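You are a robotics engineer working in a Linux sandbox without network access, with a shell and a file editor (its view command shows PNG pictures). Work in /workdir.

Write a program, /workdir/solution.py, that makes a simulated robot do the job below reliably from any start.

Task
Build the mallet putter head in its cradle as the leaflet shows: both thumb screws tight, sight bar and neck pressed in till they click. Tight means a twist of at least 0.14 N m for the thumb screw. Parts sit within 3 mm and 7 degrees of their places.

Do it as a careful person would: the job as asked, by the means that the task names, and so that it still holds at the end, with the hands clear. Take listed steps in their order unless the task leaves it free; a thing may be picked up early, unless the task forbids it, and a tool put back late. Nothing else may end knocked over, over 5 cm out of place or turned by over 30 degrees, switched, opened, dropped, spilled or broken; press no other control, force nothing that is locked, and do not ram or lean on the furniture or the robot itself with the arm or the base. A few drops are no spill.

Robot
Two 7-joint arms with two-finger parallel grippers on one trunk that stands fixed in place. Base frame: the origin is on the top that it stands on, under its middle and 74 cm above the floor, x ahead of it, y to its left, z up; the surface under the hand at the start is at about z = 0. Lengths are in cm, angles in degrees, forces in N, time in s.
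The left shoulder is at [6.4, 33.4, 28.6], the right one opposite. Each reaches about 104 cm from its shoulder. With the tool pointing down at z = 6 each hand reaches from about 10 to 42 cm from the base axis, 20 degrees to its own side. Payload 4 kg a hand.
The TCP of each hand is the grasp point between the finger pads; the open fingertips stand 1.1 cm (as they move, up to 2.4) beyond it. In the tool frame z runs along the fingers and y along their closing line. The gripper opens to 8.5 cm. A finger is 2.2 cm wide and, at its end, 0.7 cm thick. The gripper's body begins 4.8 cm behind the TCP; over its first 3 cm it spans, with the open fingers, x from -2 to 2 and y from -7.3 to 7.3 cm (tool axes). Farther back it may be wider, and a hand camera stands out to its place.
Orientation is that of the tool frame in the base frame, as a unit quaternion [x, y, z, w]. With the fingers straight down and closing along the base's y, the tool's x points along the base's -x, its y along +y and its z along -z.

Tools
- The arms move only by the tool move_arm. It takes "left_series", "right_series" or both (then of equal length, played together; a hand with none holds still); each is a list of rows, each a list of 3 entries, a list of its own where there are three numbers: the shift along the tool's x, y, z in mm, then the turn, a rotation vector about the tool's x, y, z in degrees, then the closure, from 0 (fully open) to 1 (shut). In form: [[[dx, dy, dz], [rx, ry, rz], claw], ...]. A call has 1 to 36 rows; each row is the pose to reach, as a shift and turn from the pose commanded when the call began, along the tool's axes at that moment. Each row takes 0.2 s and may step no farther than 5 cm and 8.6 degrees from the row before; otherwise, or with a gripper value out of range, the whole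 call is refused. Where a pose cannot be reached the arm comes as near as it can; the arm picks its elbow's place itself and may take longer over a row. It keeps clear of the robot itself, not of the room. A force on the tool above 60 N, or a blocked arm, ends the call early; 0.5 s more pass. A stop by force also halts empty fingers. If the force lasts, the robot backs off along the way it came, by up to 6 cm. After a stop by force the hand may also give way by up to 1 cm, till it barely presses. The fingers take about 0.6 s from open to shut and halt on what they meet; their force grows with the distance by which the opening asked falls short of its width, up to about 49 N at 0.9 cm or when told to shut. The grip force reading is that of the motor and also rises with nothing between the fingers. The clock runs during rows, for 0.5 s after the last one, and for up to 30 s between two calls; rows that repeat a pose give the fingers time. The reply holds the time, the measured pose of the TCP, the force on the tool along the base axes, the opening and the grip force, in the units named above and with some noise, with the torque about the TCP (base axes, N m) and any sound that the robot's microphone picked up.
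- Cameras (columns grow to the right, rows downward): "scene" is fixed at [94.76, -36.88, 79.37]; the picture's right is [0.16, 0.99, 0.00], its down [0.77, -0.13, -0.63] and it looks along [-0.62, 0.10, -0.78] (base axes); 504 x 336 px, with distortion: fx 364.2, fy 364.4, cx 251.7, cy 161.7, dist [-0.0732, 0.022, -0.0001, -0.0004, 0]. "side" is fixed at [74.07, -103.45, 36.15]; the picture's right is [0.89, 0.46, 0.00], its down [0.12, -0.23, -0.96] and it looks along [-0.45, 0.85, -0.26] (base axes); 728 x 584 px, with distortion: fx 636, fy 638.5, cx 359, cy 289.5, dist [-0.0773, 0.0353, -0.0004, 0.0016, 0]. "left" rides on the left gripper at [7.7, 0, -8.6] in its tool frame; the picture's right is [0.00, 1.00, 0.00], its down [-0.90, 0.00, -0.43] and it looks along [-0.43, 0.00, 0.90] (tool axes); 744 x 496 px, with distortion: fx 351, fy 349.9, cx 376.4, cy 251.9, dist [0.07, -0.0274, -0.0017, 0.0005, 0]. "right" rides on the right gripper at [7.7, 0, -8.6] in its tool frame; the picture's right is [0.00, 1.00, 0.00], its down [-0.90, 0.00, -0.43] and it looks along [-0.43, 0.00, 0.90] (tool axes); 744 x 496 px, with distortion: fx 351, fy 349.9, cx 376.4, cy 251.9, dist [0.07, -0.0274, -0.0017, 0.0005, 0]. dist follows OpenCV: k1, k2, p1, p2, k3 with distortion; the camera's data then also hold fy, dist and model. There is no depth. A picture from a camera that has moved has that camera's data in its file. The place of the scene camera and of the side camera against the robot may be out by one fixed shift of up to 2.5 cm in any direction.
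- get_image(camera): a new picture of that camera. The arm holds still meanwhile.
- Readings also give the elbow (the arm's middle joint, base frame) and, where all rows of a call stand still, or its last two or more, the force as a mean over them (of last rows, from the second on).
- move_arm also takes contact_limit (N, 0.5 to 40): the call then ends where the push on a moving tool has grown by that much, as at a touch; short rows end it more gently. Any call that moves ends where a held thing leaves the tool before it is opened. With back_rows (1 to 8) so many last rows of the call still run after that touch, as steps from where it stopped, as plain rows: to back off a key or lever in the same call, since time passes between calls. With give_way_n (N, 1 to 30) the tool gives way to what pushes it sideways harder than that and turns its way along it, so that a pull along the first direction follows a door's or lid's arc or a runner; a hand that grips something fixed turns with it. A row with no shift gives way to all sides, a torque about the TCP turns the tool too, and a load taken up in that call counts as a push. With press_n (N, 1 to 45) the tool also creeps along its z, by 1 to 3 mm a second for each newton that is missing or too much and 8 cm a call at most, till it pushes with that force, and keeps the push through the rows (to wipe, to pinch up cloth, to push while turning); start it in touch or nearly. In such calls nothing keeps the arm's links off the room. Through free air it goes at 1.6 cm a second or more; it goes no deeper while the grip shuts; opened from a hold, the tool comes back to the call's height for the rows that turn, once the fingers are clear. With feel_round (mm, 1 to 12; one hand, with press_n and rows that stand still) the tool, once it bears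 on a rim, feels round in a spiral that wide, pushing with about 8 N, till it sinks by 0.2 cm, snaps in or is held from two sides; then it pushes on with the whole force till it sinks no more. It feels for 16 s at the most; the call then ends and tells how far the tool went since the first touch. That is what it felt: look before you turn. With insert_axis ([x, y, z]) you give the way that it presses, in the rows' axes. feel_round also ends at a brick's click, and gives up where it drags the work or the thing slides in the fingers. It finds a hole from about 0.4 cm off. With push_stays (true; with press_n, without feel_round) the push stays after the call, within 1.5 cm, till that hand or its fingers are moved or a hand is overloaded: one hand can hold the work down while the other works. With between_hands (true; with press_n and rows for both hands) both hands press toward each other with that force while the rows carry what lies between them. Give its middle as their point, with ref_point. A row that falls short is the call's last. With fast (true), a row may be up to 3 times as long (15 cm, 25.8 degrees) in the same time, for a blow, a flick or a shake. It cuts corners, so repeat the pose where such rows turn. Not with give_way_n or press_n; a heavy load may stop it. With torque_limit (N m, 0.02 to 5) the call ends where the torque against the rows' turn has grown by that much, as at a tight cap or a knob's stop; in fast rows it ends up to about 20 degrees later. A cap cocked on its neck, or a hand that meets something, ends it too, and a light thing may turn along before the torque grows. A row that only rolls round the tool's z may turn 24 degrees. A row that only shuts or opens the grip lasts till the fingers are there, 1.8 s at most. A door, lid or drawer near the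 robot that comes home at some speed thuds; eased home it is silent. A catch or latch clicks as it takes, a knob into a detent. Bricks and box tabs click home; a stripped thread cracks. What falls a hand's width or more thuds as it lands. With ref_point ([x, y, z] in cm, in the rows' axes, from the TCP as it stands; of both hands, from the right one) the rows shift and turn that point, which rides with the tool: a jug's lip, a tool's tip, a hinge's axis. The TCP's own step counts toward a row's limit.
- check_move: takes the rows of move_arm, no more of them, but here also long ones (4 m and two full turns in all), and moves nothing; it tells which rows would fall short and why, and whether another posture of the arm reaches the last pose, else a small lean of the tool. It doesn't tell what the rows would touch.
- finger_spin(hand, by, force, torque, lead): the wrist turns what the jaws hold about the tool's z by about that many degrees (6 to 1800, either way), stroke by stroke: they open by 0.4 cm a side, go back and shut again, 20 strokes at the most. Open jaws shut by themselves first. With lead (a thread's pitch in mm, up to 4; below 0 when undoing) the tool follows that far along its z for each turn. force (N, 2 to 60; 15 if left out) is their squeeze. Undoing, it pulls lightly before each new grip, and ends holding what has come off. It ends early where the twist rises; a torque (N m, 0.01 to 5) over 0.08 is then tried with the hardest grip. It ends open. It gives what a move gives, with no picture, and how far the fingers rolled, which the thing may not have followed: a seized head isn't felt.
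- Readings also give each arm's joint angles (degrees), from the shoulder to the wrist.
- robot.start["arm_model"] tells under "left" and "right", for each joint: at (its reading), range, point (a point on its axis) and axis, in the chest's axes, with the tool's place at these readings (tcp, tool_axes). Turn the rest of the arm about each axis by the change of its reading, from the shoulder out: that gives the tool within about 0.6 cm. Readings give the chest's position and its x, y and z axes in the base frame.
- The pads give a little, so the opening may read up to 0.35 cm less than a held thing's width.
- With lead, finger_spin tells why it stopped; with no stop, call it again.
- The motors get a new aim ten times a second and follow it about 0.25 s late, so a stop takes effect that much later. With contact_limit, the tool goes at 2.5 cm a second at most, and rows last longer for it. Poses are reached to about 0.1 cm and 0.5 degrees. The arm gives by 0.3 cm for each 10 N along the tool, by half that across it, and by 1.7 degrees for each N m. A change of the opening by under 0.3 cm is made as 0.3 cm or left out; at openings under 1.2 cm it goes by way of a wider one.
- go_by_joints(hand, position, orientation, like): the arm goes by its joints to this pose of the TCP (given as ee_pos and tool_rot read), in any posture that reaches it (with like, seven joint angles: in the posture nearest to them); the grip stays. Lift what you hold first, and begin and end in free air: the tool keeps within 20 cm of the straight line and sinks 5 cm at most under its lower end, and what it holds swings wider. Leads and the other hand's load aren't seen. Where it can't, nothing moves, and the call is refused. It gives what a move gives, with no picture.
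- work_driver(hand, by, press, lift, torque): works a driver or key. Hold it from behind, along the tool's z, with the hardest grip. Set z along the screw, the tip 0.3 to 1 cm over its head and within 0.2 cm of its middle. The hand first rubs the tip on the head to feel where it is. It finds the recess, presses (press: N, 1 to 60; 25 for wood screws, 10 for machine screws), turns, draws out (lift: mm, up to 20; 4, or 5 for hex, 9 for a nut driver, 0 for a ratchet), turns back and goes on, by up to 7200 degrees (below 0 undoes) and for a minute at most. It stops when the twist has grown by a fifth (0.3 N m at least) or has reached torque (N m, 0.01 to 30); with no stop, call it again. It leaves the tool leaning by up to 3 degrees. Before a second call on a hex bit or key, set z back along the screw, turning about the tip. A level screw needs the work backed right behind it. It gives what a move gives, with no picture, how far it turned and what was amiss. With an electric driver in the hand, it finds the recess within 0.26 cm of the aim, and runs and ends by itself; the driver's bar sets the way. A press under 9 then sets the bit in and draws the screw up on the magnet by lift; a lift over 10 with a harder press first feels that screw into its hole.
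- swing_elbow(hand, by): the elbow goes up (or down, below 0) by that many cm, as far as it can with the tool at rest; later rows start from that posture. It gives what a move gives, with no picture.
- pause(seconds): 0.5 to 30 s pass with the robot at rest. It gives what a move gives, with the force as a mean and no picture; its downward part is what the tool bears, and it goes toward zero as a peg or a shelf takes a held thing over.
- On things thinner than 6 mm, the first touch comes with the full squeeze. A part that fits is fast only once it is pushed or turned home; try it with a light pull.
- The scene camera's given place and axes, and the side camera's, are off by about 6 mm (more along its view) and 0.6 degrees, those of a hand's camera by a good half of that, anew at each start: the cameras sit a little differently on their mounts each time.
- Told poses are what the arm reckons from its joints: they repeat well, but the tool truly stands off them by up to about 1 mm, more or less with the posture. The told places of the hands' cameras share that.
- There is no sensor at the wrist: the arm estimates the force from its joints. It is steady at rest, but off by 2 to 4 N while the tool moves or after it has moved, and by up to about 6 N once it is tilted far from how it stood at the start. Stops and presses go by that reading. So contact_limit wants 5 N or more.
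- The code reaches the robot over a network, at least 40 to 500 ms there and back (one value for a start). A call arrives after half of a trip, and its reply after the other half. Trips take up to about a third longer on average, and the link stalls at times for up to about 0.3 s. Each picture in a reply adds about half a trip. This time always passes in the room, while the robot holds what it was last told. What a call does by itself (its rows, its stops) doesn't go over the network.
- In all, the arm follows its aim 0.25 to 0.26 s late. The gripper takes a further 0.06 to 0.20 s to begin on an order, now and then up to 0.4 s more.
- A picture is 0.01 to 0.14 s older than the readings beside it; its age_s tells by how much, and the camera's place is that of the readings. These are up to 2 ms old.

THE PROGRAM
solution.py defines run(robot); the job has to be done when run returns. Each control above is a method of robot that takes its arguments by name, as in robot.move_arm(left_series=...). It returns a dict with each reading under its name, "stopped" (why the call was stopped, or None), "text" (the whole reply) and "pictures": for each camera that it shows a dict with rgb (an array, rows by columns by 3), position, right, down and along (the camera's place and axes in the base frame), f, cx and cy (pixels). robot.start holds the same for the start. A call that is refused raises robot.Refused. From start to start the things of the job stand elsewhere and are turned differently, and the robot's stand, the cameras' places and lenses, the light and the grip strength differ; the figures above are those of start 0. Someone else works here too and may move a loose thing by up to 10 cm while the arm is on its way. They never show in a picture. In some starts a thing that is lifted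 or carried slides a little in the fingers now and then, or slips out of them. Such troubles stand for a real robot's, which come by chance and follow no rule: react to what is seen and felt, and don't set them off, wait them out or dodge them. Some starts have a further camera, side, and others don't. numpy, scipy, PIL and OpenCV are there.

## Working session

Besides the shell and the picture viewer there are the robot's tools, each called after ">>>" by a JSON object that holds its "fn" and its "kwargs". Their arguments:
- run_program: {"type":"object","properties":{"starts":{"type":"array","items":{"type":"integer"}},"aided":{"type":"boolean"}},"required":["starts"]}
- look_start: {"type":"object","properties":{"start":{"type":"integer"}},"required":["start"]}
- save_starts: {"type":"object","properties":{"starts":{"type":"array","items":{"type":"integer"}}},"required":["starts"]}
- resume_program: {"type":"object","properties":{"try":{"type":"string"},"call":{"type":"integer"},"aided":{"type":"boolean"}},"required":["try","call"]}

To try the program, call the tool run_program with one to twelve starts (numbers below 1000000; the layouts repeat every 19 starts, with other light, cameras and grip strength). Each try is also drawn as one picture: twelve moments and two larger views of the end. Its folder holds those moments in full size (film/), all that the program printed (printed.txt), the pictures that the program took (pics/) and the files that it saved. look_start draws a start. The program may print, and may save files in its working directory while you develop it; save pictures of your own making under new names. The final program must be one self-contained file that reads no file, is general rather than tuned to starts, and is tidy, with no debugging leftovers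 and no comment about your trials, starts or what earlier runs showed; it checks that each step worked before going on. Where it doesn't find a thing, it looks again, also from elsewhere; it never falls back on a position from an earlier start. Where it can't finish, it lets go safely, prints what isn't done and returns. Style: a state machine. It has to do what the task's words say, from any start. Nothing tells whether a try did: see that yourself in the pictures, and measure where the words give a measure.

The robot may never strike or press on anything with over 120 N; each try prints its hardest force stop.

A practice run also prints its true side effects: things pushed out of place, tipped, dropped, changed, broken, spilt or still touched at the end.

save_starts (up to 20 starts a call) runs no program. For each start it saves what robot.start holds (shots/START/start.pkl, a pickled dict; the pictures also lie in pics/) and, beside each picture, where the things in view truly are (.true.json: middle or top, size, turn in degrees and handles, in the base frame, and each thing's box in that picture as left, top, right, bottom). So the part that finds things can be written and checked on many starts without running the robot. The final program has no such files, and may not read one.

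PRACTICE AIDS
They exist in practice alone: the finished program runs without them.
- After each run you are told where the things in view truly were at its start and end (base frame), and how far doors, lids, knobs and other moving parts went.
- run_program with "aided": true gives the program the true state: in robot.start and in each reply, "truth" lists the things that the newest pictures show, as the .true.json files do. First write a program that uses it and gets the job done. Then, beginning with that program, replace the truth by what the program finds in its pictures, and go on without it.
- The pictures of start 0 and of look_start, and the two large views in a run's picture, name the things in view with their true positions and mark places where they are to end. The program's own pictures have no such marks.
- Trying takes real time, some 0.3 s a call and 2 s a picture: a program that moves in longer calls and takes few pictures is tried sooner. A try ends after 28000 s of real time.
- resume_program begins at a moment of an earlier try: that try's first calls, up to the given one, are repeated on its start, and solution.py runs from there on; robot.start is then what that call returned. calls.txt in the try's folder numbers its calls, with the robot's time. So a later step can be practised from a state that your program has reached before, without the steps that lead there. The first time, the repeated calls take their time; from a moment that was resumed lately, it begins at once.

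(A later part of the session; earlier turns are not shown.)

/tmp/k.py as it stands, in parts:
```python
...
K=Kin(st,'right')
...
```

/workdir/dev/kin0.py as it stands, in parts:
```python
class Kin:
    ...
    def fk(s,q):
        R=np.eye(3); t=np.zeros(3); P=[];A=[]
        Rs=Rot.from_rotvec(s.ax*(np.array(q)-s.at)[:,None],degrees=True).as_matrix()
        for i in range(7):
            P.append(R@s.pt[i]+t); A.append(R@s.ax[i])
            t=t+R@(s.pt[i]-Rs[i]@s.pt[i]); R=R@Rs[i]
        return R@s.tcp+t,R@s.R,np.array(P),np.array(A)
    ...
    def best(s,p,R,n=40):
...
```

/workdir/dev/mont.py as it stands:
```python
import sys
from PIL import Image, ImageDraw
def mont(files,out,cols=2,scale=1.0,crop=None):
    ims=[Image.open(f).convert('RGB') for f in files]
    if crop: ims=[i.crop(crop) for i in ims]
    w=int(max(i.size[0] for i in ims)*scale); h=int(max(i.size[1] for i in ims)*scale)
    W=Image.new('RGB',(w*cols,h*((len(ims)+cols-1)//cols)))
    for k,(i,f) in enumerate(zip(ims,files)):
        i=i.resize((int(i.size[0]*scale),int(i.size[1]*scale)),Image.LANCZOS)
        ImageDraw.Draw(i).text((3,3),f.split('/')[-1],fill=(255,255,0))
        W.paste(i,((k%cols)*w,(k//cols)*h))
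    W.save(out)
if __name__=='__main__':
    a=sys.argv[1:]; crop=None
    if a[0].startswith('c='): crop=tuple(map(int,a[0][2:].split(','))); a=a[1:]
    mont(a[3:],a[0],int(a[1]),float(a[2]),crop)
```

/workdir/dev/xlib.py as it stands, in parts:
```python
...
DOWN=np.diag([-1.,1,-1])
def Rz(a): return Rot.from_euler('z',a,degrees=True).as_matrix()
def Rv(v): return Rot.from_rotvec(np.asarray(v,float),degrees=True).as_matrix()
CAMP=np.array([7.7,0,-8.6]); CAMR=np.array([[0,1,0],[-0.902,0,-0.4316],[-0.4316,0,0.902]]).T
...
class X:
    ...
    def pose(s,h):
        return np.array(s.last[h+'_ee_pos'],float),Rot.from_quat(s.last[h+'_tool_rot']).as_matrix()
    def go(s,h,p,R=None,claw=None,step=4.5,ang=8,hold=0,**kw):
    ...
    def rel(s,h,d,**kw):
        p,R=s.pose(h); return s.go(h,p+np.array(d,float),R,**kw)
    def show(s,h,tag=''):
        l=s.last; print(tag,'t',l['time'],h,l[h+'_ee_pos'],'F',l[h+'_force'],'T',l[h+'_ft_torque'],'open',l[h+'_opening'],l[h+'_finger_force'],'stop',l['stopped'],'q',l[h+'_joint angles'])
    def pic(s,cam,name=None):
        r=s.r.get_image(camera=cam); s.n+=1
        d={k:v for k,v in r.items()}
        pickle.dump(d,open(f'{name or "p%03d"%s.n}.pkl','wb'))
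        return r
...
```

```bash
cd /workdir; d=$(ls -d runs/* | tail -1); ls $d; cut -c1-220 $d/printed.txt
```

```text
body_-60_0.pkl
body_0_0.pkl
body_0_25.pkl
body_100_0.pkl
body_170_0.pkl
body_90_25.pkl
calls.txt
cradle_-90_0.pkl
cradle_0_0.pkl
cradle_90_0.pkl
crown_-90_0.pkl
crown_0_0.pkl
crown_0_25.pkl
crown_170_0.pkl
crown_90_0.pkl
film
film.png
leaf_-10_-6.pkl
leaf_-10_5.pkl
leaf_10_-6.pkl
leaf_10_5.pkl
pics
printed.txt
screw_-90_0.pkl
screw_170_-35.pkl
screw_170_0.pkl
solution.py
  jgo dt 15.6 want q [ -41.   -2.   -5.  101.   -0.   81. -144.] err [ 0.01 -0.01  0.05]
 t 17.8 right [30.01, -50.01, 35.05] F [0.1, 0.1, 1.5] T [-0.22, 0.12, 0.0] open 8.52 0.1 stop None q [-33.8, -2.4, 1.8, 100.9, 0.0, 81.5, -144.5]
  jgo dt 3.6 want q [ 34.  17.  -1. 127.   0.  36. 145.] err [0.02 0.03 0.04]
 t 22.2 left [31.08, 15.53, 12.64] F [1.1, -1.3, -1.2] T [0.2, 0.22, 0.04] open 8.52 0.1 stop None q [31.7, 16.7, -3.6, 127.0, 1.7, 36.4, 143.6]
  jgo dt 15.7 want q [  42.   17.    9.  127.   -4.   36. -151.] err [-0.01  0.   -0.03]
 t 39.8 left [30.87, 15.19, 12.57] F [0.4, -0.3, -0.2] T [0.08, 0.15, -0.14] open 8.52 0.1 stop None q [44.2, 16.5, 10.6, 127.6, -4.8, 36.1, -150.2]
  jgo dt 10.8 want q [ 35.  16.   1. 128.  -0.  36.  46.] err [ 0.01 -0.04  0.03]
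 t 52.4 left [30.65, 15.82, 12.63] F [0.6, -1.1, -0.1] T [0.21, 0.12, -0.07] open 8.52 0.0 stop None q [32.7, 16.0, -2.5, 128.1, 1.5, 35.8, 43.8]
  jgo dt 4.5 want q [ 35.  16.   0. 128.  -0.  36. -25.] err [ 0.05 -0.   -0.03]
 t 58.7 left [30.39, 15.56, 12.57] F [0.9, -0.6, -0.4] T [0.1, 0.19, 0.05] open 8.52 0.0 stop None q [35.4, 16.0, 0.4, 128.2, -0.6, 35.8, -24.7]
  jgo dt 9.7 want q [  8.  36. -22. 103.   1.  65. 150.] err [-0.04 -0.09  0.  ]
 t 70.3 left [33.85, 15.41, 12.6] F [0.3, -1.8, -0.7] T [0.31, 0.11, -0.29] open 8.52 0.0 stop None q [7.4, 36.1, -23.6, 102.9, 2.0, 65.7, 149.2]
  jgo dt 3.6 want q [  5.  16.   3. 139. -50.  35. 132.] err [-0.02  0.02 -0.02]
 t 76.2 left [30.68, 18.71, 12.58] F [-0.8, -0.6, -2.0] T [-0.1, 0.03, 0.04] open 8.52 0.1 stop None q [2.3, 15.6, -0.5, 139.2, -48.6, 33.9, 130.1]
no ik [25.17286432 15.5        11.3       ]
no ik [26.46596843 19.05277433 11.3       ]
  jgo dt 15.1 want q [  13.   23.   30.  126.  -19.   36. -149.] err [-0.01 -0.01 -0.01]
 t 96.1 left [38.15, 38.69, 10.79] F [-0.1, -0.6, 0.1] T [0.09, 0.08, -0.09] open 8.52 0.1 stop None q [14.4, 22.8, 31.9, 125.9, -20.3, 36.2, -147.8]
  jgo dt 13.4 want q [-12.  21.  -1. 126.   1.  34. 100.] err [ 0.   -0.02 -0.02]
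 t 111.4 left [37.8, 39.04, 10.78] F [0.4, -0.6, 0.1] T [0.12, 0.11, -0.04] open 8.52 0.0 stop None q [-14.7, 21.1, -4.6, 125.3, 2.9, 33.9, 97.7]
  jgo dt 4.8 want q [ -9.  20.   3. 126.  -2.  33.  22.] err [0.01 0.01 0.03]
 t 118.0 left [37.45, 38.77, 10.83] F [0.9, 0.0, -0.6] T [-0.03, 0.16, -0.12] open 8.52 0.1 stop None q [-8.5, 20.3, 3.0, 126.3, -2.4, 33.4, 23.5]
  jgo dt 6.2 want q [-13.  21.  -4. 126.   3.  34. -83.] err [-0.01 -0.02 -0.04]
 t 126.1 left [37.79, 38.32, 10.76] F [1.7, -0.4, -0.4] T [0.09, 0.18, -0.07] open 8.52 0.0 stop None q [-10.5, 20.8, -0.9, 125.7, 0.6, 33.6, -80.9]
  jgo dt 5.1 want q [   5.   40.   19.   97.   -7.   70. -164.] err [-0.01 -0.03 -0.01]
 t 133.1 left [40.98, 38.67, 10.79] F [0.8, -1.1, -1.1] T [0.14, 0.09, -0.2] open 8.52 0.1 stop None q [7.0, 39.9, 21.7, 97.5, -8.7, 69.7, -162.0]
  jgo dt 15.1 want q [ 62.  26.   1. 109.  -1.  44. 119.] err [ 0.01 -0.03 -0.02]
 t 150.4 left [25.21, -3.03, 12.82] F [0.8, -0.1, 0.1] T [0.01, 0.06, -0.12] open 8.52 0.0 stop None q [62.4, 26.6, 0.8, 109.0, -0.5, 44.4, 118.7]
  jgo dt 5.5 want q [ 61.  29.  -0. 104.   0.  47.  29.] err [-0.01  0.03 -0.03]
 t 157.8 left [26.99, -4.77, 12.81] F [1.2, -1.3, -0.4] T [0.19, 0.19, 0.0] open 8.52 0.1 stop None q [59.6, 29.1, -1.5, 104.2, 0.8, 46.8, 28.6]
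  jgo dt 9.7 want q [  59.   26.    1.  110.   -0.   44. -148.] err [ 0.01 -0.04  0.02]
 t 169.4 left [27.01, -1.24, 12.86] F [0.0, -1.0, 0.6] T [0.16, 0.01, -0.04] open 8.52 0.1 stop None q [60.3, 25.8, 2.6, 110.3, -1.3, 44.0, -146.9]
  jgo dt 2.3 want q [  89.   16.   19.  135.  -10.   31. -151.] err [-0.07  0.01  0.03]
 t 173.5 left [13.83, 6.94, 11.03] F [1.0, -0.5, -1.0] T [0.17, 0.13, -0.09] open 8.52 0.0 stop None q [88.9, 15.8, 19.0, 134.5, -9.6, 30.9, -152.1]
  jgo dt 5.2 want q [ 75.  13.  -1. 138.   0.  29. -66.] err [ 0.06  0.   -0.02]
 t 181.1 left [12.12, 9.13, 10.98] F [0.6, -0.6, 0.0] T [0.03, 0.13, 0.05] open 8.52 0.0 stop None q [73.8, 13.3, -2.0, 138.2, 1.3, 28.6, -67.2]
  jgo dt 3.3 want q [ 43.  35.  -1. 114. -21.  63. -19.] err [-0.   -0.   -0.04]
 t 186.6 left [17.41, 8.18, 10.96] F [1.3, -0.4, 0.1] T [-0.08, -0.03, -0.09] open 8.52 0.0 stop None q [42.9, 34.5, -1.3, 114.3, -20.4, 62.6, -19.8]
  jgo dt 7.2 want q [ 44.  13.   1. 115.  43.  39.  97.] err [0.04 0.   0.01]
 t 196.5 left [47.08, 11.69, 24.42] F [-0.3, -0.8, -1.0] T [0.15, 0.12, 0.08] open 8.52 0.1 stop None q [41.2, 12.7, -3.3, 115.2, 44.2, 39.4, 95.8]
  jgo dt 2.7 want q [60. 33.  3. 83. 35. 55. 96.] err [-0.01 -0.05  0.03]
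 t 199.2 left [49.81, -8.17, 24.44] F [0.4, -2.4, -0.5] T [0.35, 0.17, 0.33] open 8.52 0.1 stop None q [58.4, 32.9, 0.9, 82.5, 36.4, 55.7, 95.5]
  jgo dt 11.2 want q [  64.   38.    1.   94. -135.  -47. -103.] err [ 0.09 -0.39  1.29]
 t 210.4 left [44.25, -9.3, 16.35] F [1.7, -3.7, 19.4] T [0.4, 0.63, 0.07] open 8.57 0.9 stop None q [63.1, 36.6, -1.1, 92.9, -135.8, -48.1, -101.4]
  jgo dt 11.3 want q [ 54.  20.   2. 129.  67.  30.  61.] err [-0.09 -0.5   0.44]
 t 221.7 left [41.29, 10.39, 15.5] F [-2.5, -6.0, 8.7] T [0.13, 0.07, 0.33] open 8.64 3.3 stop None q [52.9, 19.6, 0.7, 128.2, 64.9, 30.3, 62.0]
```

```bash
cd /workdir; cat > dev/pk2png.py <<'EOF'
import sys,pickle,glob,os
from PIL import Image
for f in glob.glob(sys.argv[1]+'/*.pkl'):
    d=pickle.load(open(f,'rb'))
    for c,p in d.get('pictures',{}).items(): Image.fromarray(p['rgb']).save(f[:-4]+'.png')
EOF
d=runs/005_start1; python3 dev/pk2png.py $d; python3 dev/mont.py tmp/a.png 2 1 $d/body_0_0.png $d/body_100_0.png $d/body_0_25.png $d/crown_0_0.png $d/crown_0_25.png $d/cradle_0_0.png;  python3 dev/mont.py tmp/b.png 2 1 $d/leaf_10_5.png $d/leaf_-10_5.png $d/screw_170_-35.png $d/screw_170_0.png
```

```text
(no output)
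```

View /workdir/tmp/a.png

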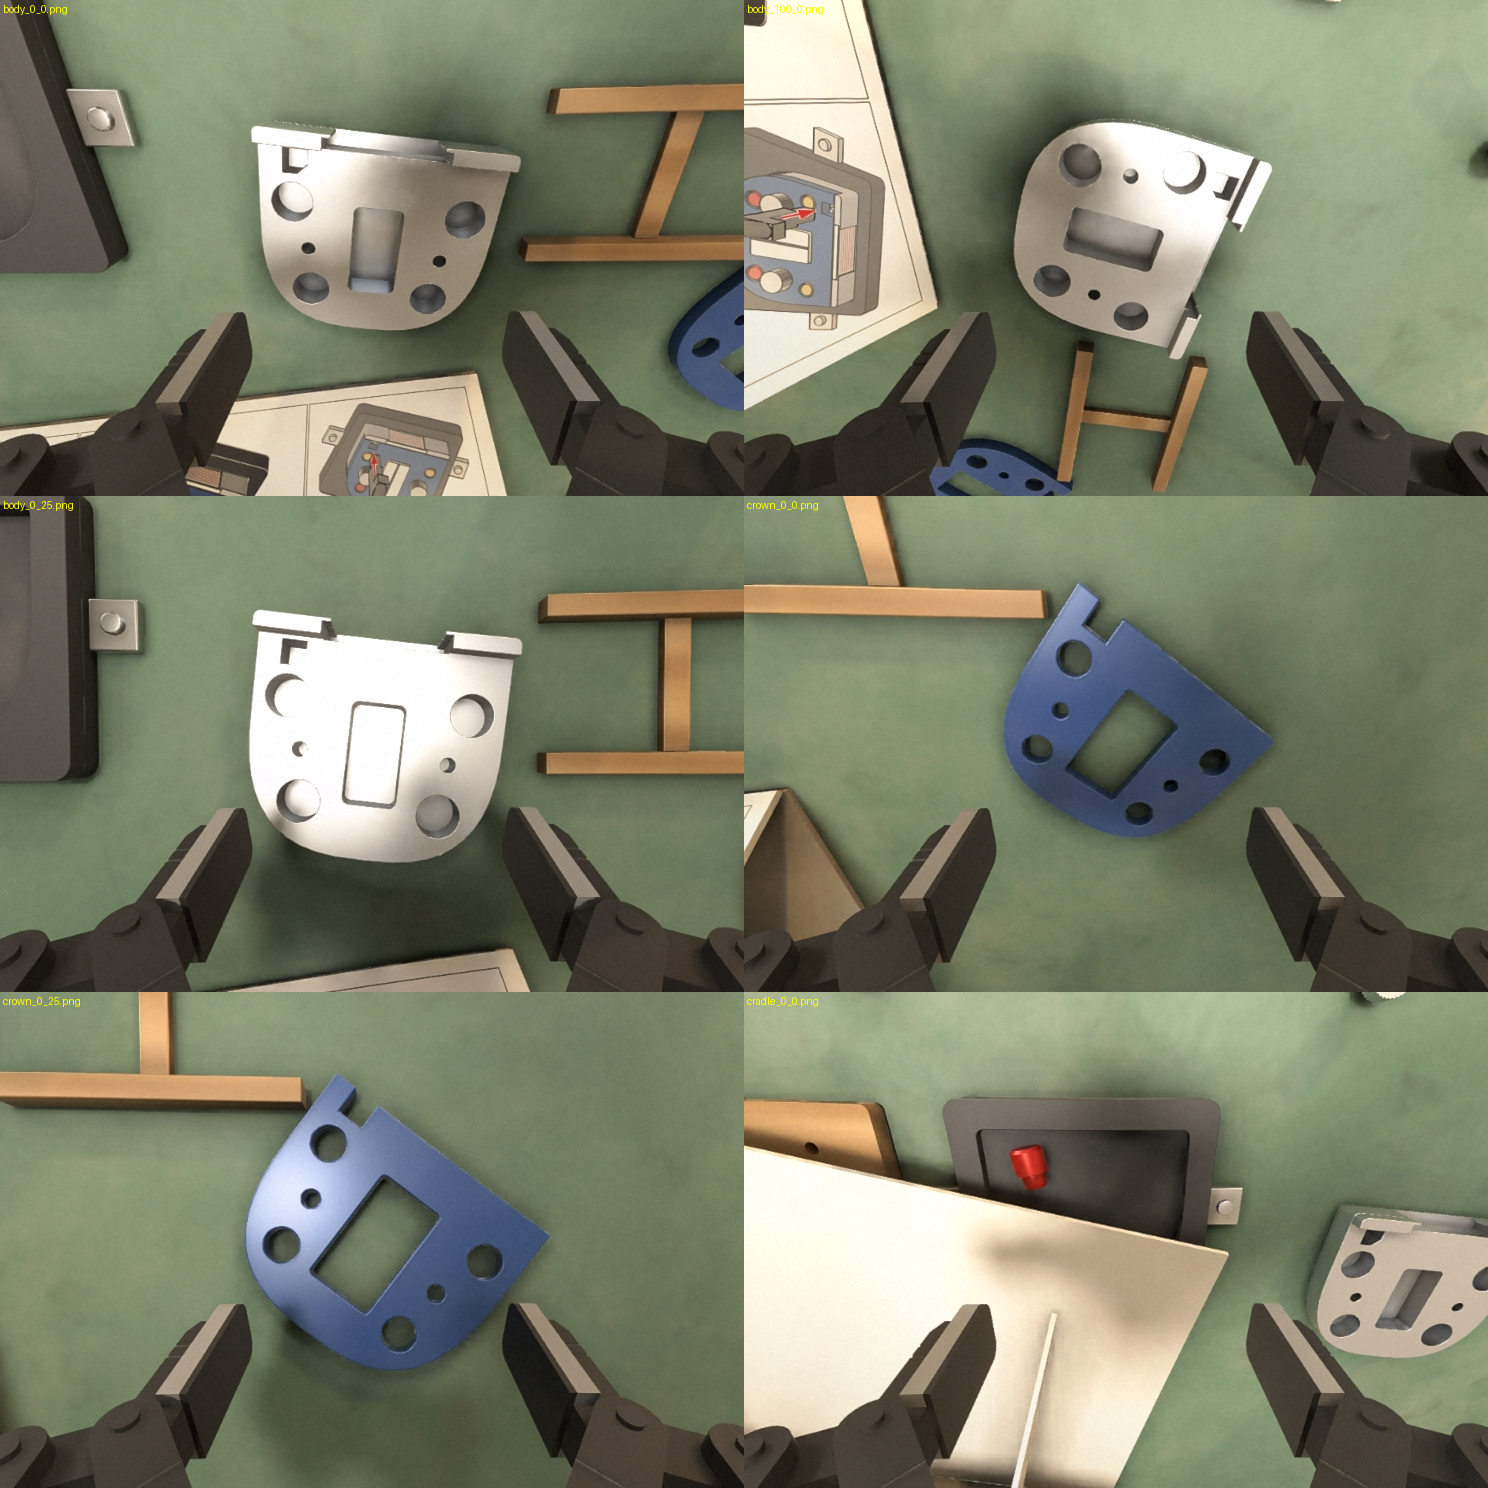

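View /workdir/tmp/b.png

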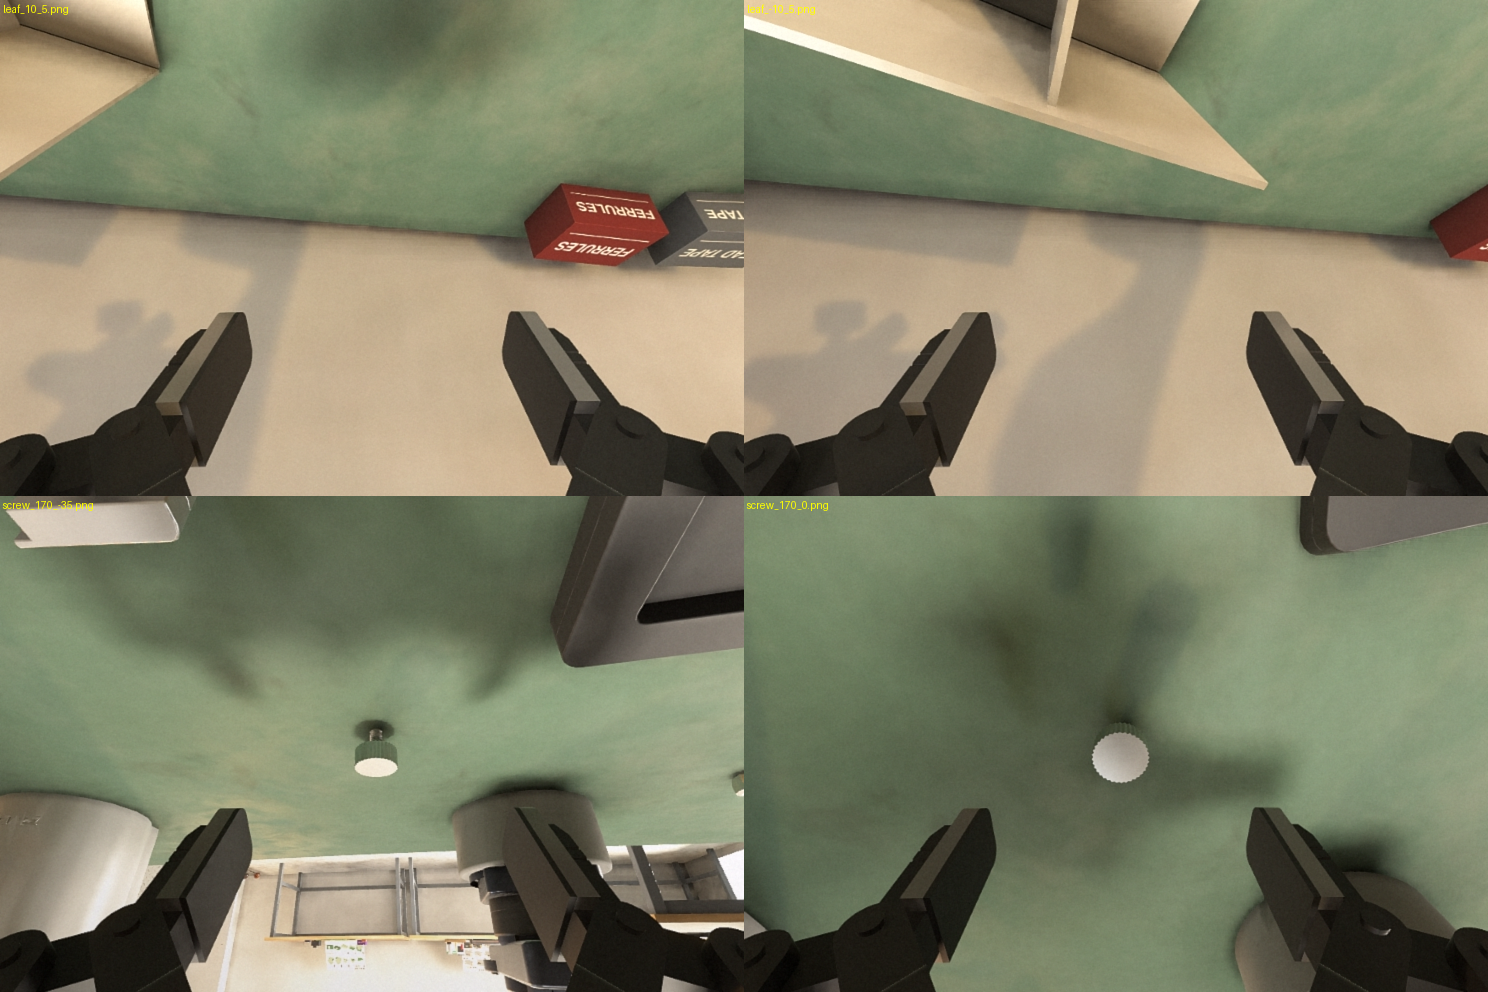

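```bash
cd /workdir
cat > dev/x2.py <<'EOF'
def campose(c,target,yaw):
    c=np.array(c,float); z=np.array(target,float)-c; z/=np.linalg.norm(z)
    x=Rz(yaw)@np.array([0,1.,0]); x-=z*(x@z); x/=np.linalg.norm(x)
    Rc=np.array([x,np.cross(z,x),z]).T
    R=Rot.from_matrix(Rc@CAMR.T).as_matrix()
    return c-R@CAMP,R
def follow(x,h,poses):
    while poses:
        p0,R0=x.pose(h); part,poses=poses[:36],poses[36:]
        rows=[[list(R0.T@(p-p0)*10),list(Rot.from_matrix(R0.T@R).as_rotvec(degrees=True)),x.claw[h]] for p,R in part]
        k=next((i for i,r in enumerate(rows) if np.linalg.norm(r[1])>165),None)
        if k: poses=part[k:]+poses; rows=rows[:k]
        x.last=x.r.move_arm(**{h+'_series':rows})
        print('Q',h,json.dumps([list(p0),list(Rot.from_matrix(R0).as_quat()),x.last[h+'_joint angles']])) if 0 else None
def jgo(x,h,p,R,K):
    p=np.array(p,float); q=K[h].best(p,R,20)
    if q is None: print('no ik',p); return False
    q0=np.array(x.last[h+'_joint angles']); poses=[]; lp,lR=x.pose(h); prev=None
    for t in np.linspace(0,1,300)[1:]:
        a,B=K[h].fk(q0+(q-q0)*t)[:2]
        if np.linalg.norm(a-lp)>4.2 or np.degrees(Rot.from_matrix(lR.T@B).magnitude())>7.2: poses.append(prev); lp,lR=prev
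        prev=(a,B)
    poses.append((p,R)); follow(x,h,poses)
    e=x.pose(h)[0]-p
    print('  jgo want q',np.round(q),'got',np.round(x.last[h+'_joint angles']),'err',np.round(e,2),x.last['stopped'])
    return np.linalg.norm(e)<1
def visit(x,h,K,p,R,name,up):
    p=np.array(p,float)
    if K[h].best(p,R,20) is None: print('no ik',name); return
    x.rel(h,[0,0,max(0,up-x.pose(h)[0][2])])
    if jgo(x,h,p+[0,0,max(0,up-p[2])],R,K):
        x.go(h,p,R,hold=1); x.pic(h,name)
def orbit(x,h,K,tgt,name,yaws,dist=14,tilt=0,up=12):
    for y in yaws:
        R=Rz(y)@DOWN@Rv([0,tilt,0]); a=R@CAMR[:,2]
        visit(x,h,K,np.array(tgt)-a*dist-R@CAMP,R,f'{name}_{y}_{tilt}',up)
EOF
cat > dev/e3.py <<'EOF'
def run(robot):
    x=X(robot); K={h:Kin(robot.start,h) for h in ('left','right')}
    x.rel('left',[0,0,12]); x.rel('right',[0,0,10])
    jgo(x,'left',[6,60,42.],Rz(200)@DOWN,K)
    h='right'
    if robot.start['left_ee_pos'][0]>54:   # layout 5
        orbit(x,h,K,[53.1,-33.6,5],'neck',[-39,51,141,-129,100],dist=18.5,up=14)
        orbit(x,h,K,[53.1,-33.6,5],'neck',[-39,51,10,100],dist=19,tilt=-35,up=14)
        orbit(x,h,K,[46,-26.6,2],'insert',[51,231,141],dist=14.5,up=14)
        orbit(x,h,K,[46,-26.6,2],'insert',[51],dist=17,tilt=-30,up=14)
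        orbit(x,h,K,[29.3,-38.3,.5],'sight',[90,180],dist=14,up=14)
        orbit(x,h,K,[44.2,-46.6,1.1],'red',[90,180,-90],dist=13.5,up=14)
        orbit(x,h,K,[44.2,-46.6,1.1],'red',[40],dist=17,tilt=-35,up=14)
        orbit(x,h,K,[39.7,-22.3,1.],'screw',[90,180],dist=14,up=14)
        orbit(x,h,K,[39.7,-22.3,1.],'screw',[60],dist=17,tilt=-35,up=14)
        orbit(x,h,K,[31,-16,1.6],'cradle',[90,45,135,180],dist=21,up=14)
        n=Rz(47)@np.array([-0.85,0,0.52]); u=Rz(47)@np.array([0,1.,0]); v=np.cross(u,n); v*=np.sign(v[2])
        c=np.array([41.5,6.4,13.3])+Rz(47)@np.array([-2.,0,0])
        for a,b in ((-11,-7),(-11,4),(0,4),(0,-7),(11,-7),(11,4)):
            t=c+u*a+v*b; p,R=campose(t+n*17,t,47); visit(x,h,K,p,R,f'leaf_{a}_{b}',14)
    else:   # layout 6
        p,R=campose([26,12,36],[26,-22,36],-90); 
        jgo(x,'right',[26,-22,28],Rz(90)@DOWN,K)
        jgo(x,'left',[28,25,36],Rz(-90)@DOWN,K); jgo(x,'left',p,R,K)
        for y in (90,135,180,225,270):
            x.go('right',[26,-22,28],Rz(y)@DOWN,hold=1); x.pic('left',f'hand_{y}'); x.pic('right',f'handr_{y}')
        for c in (0.3,0.6,0.8,1.0):
            x.go('right',[26,-22,28],Rz(180)@DOWN,claw=c,hold=3); x.pic('left',f'hand_c{c}'); x.show('right')
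        x.rel('right',[0,0,0],claw=0)
        jgo(x,'left',[28,25,36],Rz(-90)@DOWN,K)
        jgo(x,'right',[6,-60,42.],Rz(160)@DOWN,K)
        h='left'
        jgo(x,h,[24,0,25],Rz(-150)@DOWN,K)
        orbit(x,h,K,[20.8,-18.3,1],'neck',[180,115,45,-125],dist=14.5,up=8)
        orbit(x,h,K,[20.8,-18.3,1],'neck',[-100],dist=17,tilt=-35,up=8)
        orbit(x,h,K,[21.3,-7.3,.5],'sight',[180,90],dist=14.5,up=8)
        orbit(x,h,K,[21.3,-7.3,.5],'sight',[-100],dist=17,tilt=-35,up=8)
        orbit(x,h,K,[27.5,10,1.8],'body',[180,90,0,-130],dist=16,up=8)
        orbit(x,h,K,[27.5,10,1.8],'body',[-80],dist=19,tilt=-30,up=8)
        orbit(x,h,K,[31,-9,1.6],'cradle',[180,90,0,-130],dist=21,up=8)
EOF
cat dev/xlib.py dev/kin0.py dev/x2.py dev/e3.py > solution.py
```

```text
(no output)
```

>>> {"fn": "run_program", "kwargs": {"starts": [5,6], "aided": true}}

```text
start 5: the program crashed; ended at 5 s after 4 calls; force stops 0; side effects: none; picture: runs/006_start5/film.png
truly, at the start (base frame, cm): mallet body middle [17.1, -4.3, 1.3], turned 57.0 degrees; face insert middle [46.0, -26.6, 1.3], turned -39.0 degrees; brass weight middle [53.6, -21.4, 1.1], turned 22.0 degrees; brass weight middle [55.6, -26.5, 1.1], turned -95.0 degrees; red weight middle [44.2, -46.6, 1.1], turned 21.0 degrees; red weight middle [42.6, -14.6, 1.1], turned 121.0 degrees; crown plate middle [0.4, 19.1, 1.2], turned 0.0 degrees; thumb screw middle [30.0, -1.7, 1.0], turned 70.0 degrees; thumb screw middle [39.7, -22.3, 1.0], turned 130.0 degrees; sight bar middle [29.3, -38.3, 0.5], turned -157.0 degrees; putter neck middle [53.1, -33.6, 4.3], turned -39.0 degrees; leaflet middle [41.5, 6.4, 13.3], turned -43.0 degrees; parts block middle [47.4, -32.9, 0.7], turned -39.0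 degrees; masking tape middle [87.0, -16.3, 1.3], turned -45.0 degrees
truly, at the end (base frame, cm): mallet body middle [17.1, -4.3, 1.3], turned 57.0 degrees; face insert middle [46.0, -26.6, 1.3], turned -39.0 degrees; brass weight middle [53.6, -21.4, 1.1], turned 22.0 degrees; brass weight middle [55.6, -26.5, 1.1], turned -95.0 degrees; red weight middle [44.2, -46.6, 1.1], turned 21.0 degrees; red weight middle [42.6, -14.6, 1.1], turned 121.0 degrees; crown plate middle [0.4, 19.1, 1.2], turned 0.0 degrees; thumb screw middle [30.0, -1.7, 1.0], turned 70.0 degrees; thumb screw middle [39.7, -22.3, 1.0], turned 130.0 degrees; sight bar middle [29.3, -38.3, 0.5], turned -157.0 degrees; putter neck middle [53.1, -33.6, 4.3], turned -39.0 degrees; leaflet middle [41.5, 6.4, 13.3], turned -43.0 degrees; parts block middle [47.4, -32.9, 0.7], turned -39.0 degrees
Traceback (most recent call last):
  File "solution.py", line 113, in run
    jgo(x,'left',[6,60,42.],Rz(200)@DOWN,K)
    ~~~^^^^^^^^^^^^^^^^^^^^^^^^^^^^^^^^^^^^
  File "solution.py", line 96, in jgo
    poses.append((p,R)); follow(x,h,poses)
                         ~~~~~~^^^^^^^^^^^
  File "solution.py", line 86, in follow
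    x.last=x.r.move_arm(**{h+'_series':rows})
           ~~~~~~~~~~~~^^^^^^^^^^^^^^^^^^^^^^
Refused: row 1 steps farther than a row can; nothing moved

start 6: the program crashed; ended at 129 s after 67 calls; force stops 0; side effects: none; picture: runs/006_start6/film.png
truly, at the start (base frame, cm): mallet body middle [27.5, 10.0, 1.3], turned -168.0 degrees; face insert middle [38.3, -31.2, 1.3], turned -97.0 degrees; brass weight middle [29.3, -8.2, 1.9], turned 24.0 degrees; brass weight middle [20.3, -25.0, 1.1], turned 6.0 degrees; red weight middle [17.1, -40.2, 1.1], turned 177.0 degrees; red weight middle [42.2, -12.5, 1.1], turned 53.0 degrees; crown plate middle [23.6, 38.1, 0.4], turned -27.0 degrees; thumb screw middle [25.6, -22.3, 1.0], turned -10.0 degrees; thumb screw middle [39.6, -1.5, 1.0], turned 166.0 degrees; sight bar middle [21.3, -7.3, 0.5], turned -169.0 degrees; putter neck middle [20.8, -18.3, 1.1], turned -25.0 degrees; leaflet middle [57.6, -2.6, 13.3], turned -98.0 degrees; parts block middle [33.7, -35.7, 0.7], turned -97.0 degrees; crown rest middle [32.9, 24.5, 0.5], turned -90.0 degrees; masking tape middle [70.0, -53.0, 1.3], turned -90.0 degrees
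truly, at the end (base frame, cm): mallet body middle [27.5, 10.0, 1.3], turned -168.0 degrees; face insert middle [38.3, -31.2, 1.3], turned -97.0 degrees; brass weight middle [29.3, -8.2, 1.9], turned 24.0 degrees; brass weight middle [20.3, -25.0, 1.1], turned 6.0 degrees; red weight middle [17.1, -40.2, 1.1], turned 177.0 degrees; red weight middle [42.2, -12.5, 1.1], turned 53.0 degrees; crown plate middle [23.6, 38.1, 0.4], turned -27.0 degrees; thumb screw middle [25.6, -22.3, 1.0], turned -10.0 degrees; thumb screw middle [39.6, -1.5, 1.0], turned 166.0 degrees; sight bar middle [21.3, -7.3, 0.5], turned -169.0 degrees; putter neck middle [20.8, -18.3, 1.1], turned -25.0 degrees; crown rest middle [32.9, 24.5, 0.5], turned -90.0 degrees
-3.7, 69.2, -22.0]
  jgo want q [  19.  -11.   -0.  106.   -0.   85. -109.] got [-66. -26. -51. 105. -20.  91. -73.] err [ 0.06 -0.03  0.03] None
  jgo want q [-98.  -6.  -7.  91.  -1.  95.  71.] got [-37. -11.  44.  92.   7.  95.  60.] err [-0.23  0.06 -0.03] None
  jgo want q [ 63.  13.   2. 103.  -1.  64. -91.] got [-68. -32. -99. 101. -32.  76. -54.] err [ 0.08 -0.13  0.12] None
  jgo want q [ 75.  43.   0.  87.  -0.  50. -75.] got [  53.   51.  -41.   86.   37.   58. -103.] err [-0.02 -0.06 -0.05] None
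  jgo want q [ 71.  43.  -5.  89.   5.  49. -13.] got [ 45.  56. -55.  87.  50.  64. -47.] err [ 0.1  -0.1  -0.08] None
  jgo want q [75. 43.  4. 87. -3. 50. 65.] got [ 40.  64. -69.  86.  61.  73.  19.] err [ 0.   -0.06  0.  ] None
  jgo want q [  73.   45.   -3.   83.    3.   52. -132.] got [  60.   48.  -26.   83.   24.   55. -148.] err [-0.02  0.03  0.  ] None
  jgo want q [  59.   36.    0.  124. -107.   24.  -36.] got [  33.   42.  -37.  123.   -2.   -6. -134.] err [ 0.03  0.03 -0.01] None
  jgo want q [ 71.  33.  -0. 108.   0.  38. -71.] got [ 49.  38. -33. 108.  30.  43. -98.] err [-0.02  0.03 -0.02] None
  jgo want q [ 74.  33.   8. 110.  -7.  37.  29.] got [ 32.  48. -57. 109.  50.  53. -25.] err [0.04 0.02 0.01] None
Traceback (most recent call last):
  File "solution.py", line 146, in run
    orbit(x,h,K,[21.3,-7.3,.5],'sight',[-100],dist=17,tilt=-35,up=8)
    ~~~~~^^^^^^^^^^^^^^^^^^^^^^^^^^^^^^^^^^^^^^^^^^^^^^^^^^^^^^^^^^^
  File "solution.py", line 109, in orbit
    visit(x,h,K,np.array(tgt)-a*dist-R@CAMP,R,f'{name}_{y}_{tilt}',up)
    ~~~~~^^^^^^^^^^^^^^^^^^^^^^^^^^^^^^^^^^^^^^^^^^^^^^^^^^^^^^^^^^^^^
  File "solution.py", line 104, in visit
    if jgo(x,h,p+[0,0,max(0,up-p[2])],R,K):
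       ~~~^^^^^^^^^^^^^^^^^^^^^^^^^^^^^^^^
  File "solution.py", line 96, in jgo
    poses.append((p,R)); follow(x,h,poses)
                         ~~~~~~^^^^^^^^^^^
  File "solution.py", line 86, in follow
    x.last=x.r.move_arm(**{h+'_series':rows})
           ~~~~~~~~~~~~^^^^^^^^^^^^^^^^^^^^^^
Refused: row 1 steps farther than a row can; nothing moved
```

```bash
cd /workdir; for d in $(ls -d runs/* | tail -2); do python3 dev/pk2png.py $d; echo $d; ls $d/*.pkl | xargs -n1 basename | tr '\n' ' '; cut -c1-150 $d/printed.txt; done
```

```text
runs/006_start5
Traceback (most recent call last):
  File "solution.py", line 113, in run
    jgo(x,'left',[6,60,42.],Rz(200)@DOWN,K)
    ~~~^^^^^^^^^^^^^^^^^^^^^^^^^^^^^^^^^^^^
  File "solution.py", line 96, in jgo
    poses.append((p,R)); follow(x,h,poses)
                         ~~~~~~^^^^^^^^^^^
  File "solution.py", line 86, in follow
    x.last=x.r.move_arm(**{h+'_series':rows})
           ~~~~~~~~~~~~^^^^^^^^^^^^^^^^^^^^^^
Refused: row 1 steps farther than a row can; nothing moved
runs/006_start6
hand_135.pkl hand_180.pkl hand_225.pkl hand_270.pkl hand_90.pkl hand_c0.3.pkl hand_c0.6.pkl hand_c0.8.pkl hand_c1.0.pkl handr_135.pkl handr_180.pkl handr_225.pkl handr_270.pkl handr_90.pkl neck_-100_-35.pkl neck_-125_0.pkl neck_115_0.pkl neck_180_0.pkl neck_45_0.pkl sight_180_0.pkl sight_90_0.pkl   jgo want q [-98.  -6.  -7.  91.  -1.  95.  71.] got [-51.  -8.  33.  92.   4.  95.  64.] err [-0.05  0.05  0.07] None
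  jgo want q [  29.   -9.    1.  120.    0.   69. -119.] got [ -15.  -10.  -35.  119.   -6.   70. -108.] err [-0.02 -0.01 -0.03] None
  jgo want q [  19.  -11.   -0.  106.   -0.   85. -109.] got [-74. -31. -51. 105. -24.  94. -65.] err [-0.06 -0.09 -0.21] None
  jgo want q [ 12.  -8.   0. 132. -74.  67. -62.] got [-58. -13. -55. 130. -76.  85. -57.] err [-0.13  0.1   0.09] None
 t 50.7 right [25.99, -22.0, 28.02] F [0.7, 0.5, -0.9] T [-0.2, 0.08, -0.03] open 5.92 0.1 stop None q [1.7, -9.4, -22.1, 119.4, -3.7, 69.1, -22.4]
 t 53.2 right [25.99, -21.99, 28.02] F [0.4, -0.6, -1.4] T [-0.02, 0.07, -0.03] open 3.44 0.1 stop None q [1.8, -9.1, -22.1, 119.1, -3.7, 69.5, -22.4]
 t 55.7 right [25.99, -21.98, 28.01] F [0.3, -0.6, -1.5] T [-0.04, 0.04, 0.0] open 1.71 0.0 stop None q [1.8, -9.1, -22.1, 119.1, -3.7, 69.5, -22.4]
 t 58.2 right [26.02, -21.99, 27.92] F [-0.6, -1.1, -0.5] T [0.03, -0.08, -0.03] open 0.0 37.4 stop None q [1.8, -9.0, -22.1, 119.3, -3.7, 69.2, -22.0
  jgo want q [  19.  -11.   -0.  106.   -0.   85. -109.] got [-66. -26. -51. 105. -20.  91. -73.] err [ 0.06 -0.03  0.03] None
  jgo want q [-98.  -6.  -7.  91.  -1.  95.  71.] got [-37. -11.  44.  92.   7.  95.  60.] err [-0.23  0.06 -0.03] None
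  jgo want q [ 63.  13.   2. 103.  -1.  64. -91.] got [-68. -32. -99. 101. -32.  76. -54.] err [ 0.08 -0.13  0.12] None
  jgo want q [ 75.  43.   0.  87.  -0.  50. -75.] got [  53.   51.  -41.   86.   37.   58. -103.] err [-0.02 -0.06 -0.05] None
  jgo want q [ 71.  43.  -5.  89.   5.  49. -13.] got [ 45.  56. -55.  87.  50.  64. -47.] err [ 0.1  -0.1  -0.08] None
  jgo want q [75. 43.  4. 87. -3. 50. 65.] got [ 40.  64. -69.  86.  61.  73.  19.] err [ 0.   -0.06  0.  ] None
  jgo want q [  73.   45.   -3.   83.    3.   52. -132.] got [  60.   48.  -26.   83.   24.   55. -148.] err [-0.02  0.03  0.  ] None
  jgo want q [  59.   36.    0.  124. -107.   24.  -36.] got [  33.   42.  -37.  123.   -2.   -6. -134.] err [ 0.03  0.03 -0.01] None
  jgo want q [ 71.  33.  -0. 108.   0.  38. -71.] got [ 49.  38. -33. 108.  30.  43. -98.] err [-0.02  0.03 -0.02] None
  jgo want q [ 74.  33.   8. 110.  -7.  37.  29.] got [ 32.  48. -57. 109.  50.  53. -25.] err [0.04 0.02 0.01] None
Traceback (most recent call last):
  File "solution.py", line 146, in run
    orbit(x,h,K,[21.3,-7.3,.5],'sight',[-100],dist=17,tilt=-35,up=8)
    ~~~~~^^^^^^^^^^^^^^^^^^^^^^^^^^^^^^^^^^^^^^^^^^^^^^^^^^^^^^^^^^^
  File "solution.py", line 109, in orbit
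    visit(x,h,K,np.array(tgt)-a*dist-R@CAMP,R,f'{name}_{y}_{tilt}',up)
    ~~~~~^^^^^^^^^^^^^^^^^^^^^^^^^^^^^^^^^^^^^^^^^^^^^^^^^^^^^^^^^^^^^
  File "solution.py", line 104, in visit
    if jgo(x,h,p+[0,0,max(0,up-p[2])],R,K):
       ~~~^^^^^^^^^^^^^^^^^^^^^^^^^^^^^^^^
  File "solution.py", line 96, in jgo
    poses.append((p,R)); follow(x,h,poses)
                         ~~~~~~^^^^^^^^^^^
  File "solution.py", line 86, in follow
    x.last=x.r.move_arm(**{h+'_series':rows})
           ~~~~~~~~~~~~^^^^^^^^^^^^^^^^^^^^^^
Refused: row 1 steps farther than a row can; nothing movedls: cannot access 'runs/006_start5/*.pkl': No such file or directory
basename: missing operand
Try 'basename --help' for more information.
```

```bash
cd /workdir; d=runs/006_start6; python3 dev/mont.py tmp/a.png 2 1 $d/hand_90.png $d/hand_180.png $d/hand_270.png $d/hand_c0.8.png;  python3 dev/mont.py c=226,130,526,370 tmp/b.png 3 1.7 $d/neck_*.png $d/sight_180_0.png
```

```text
(no output)
```

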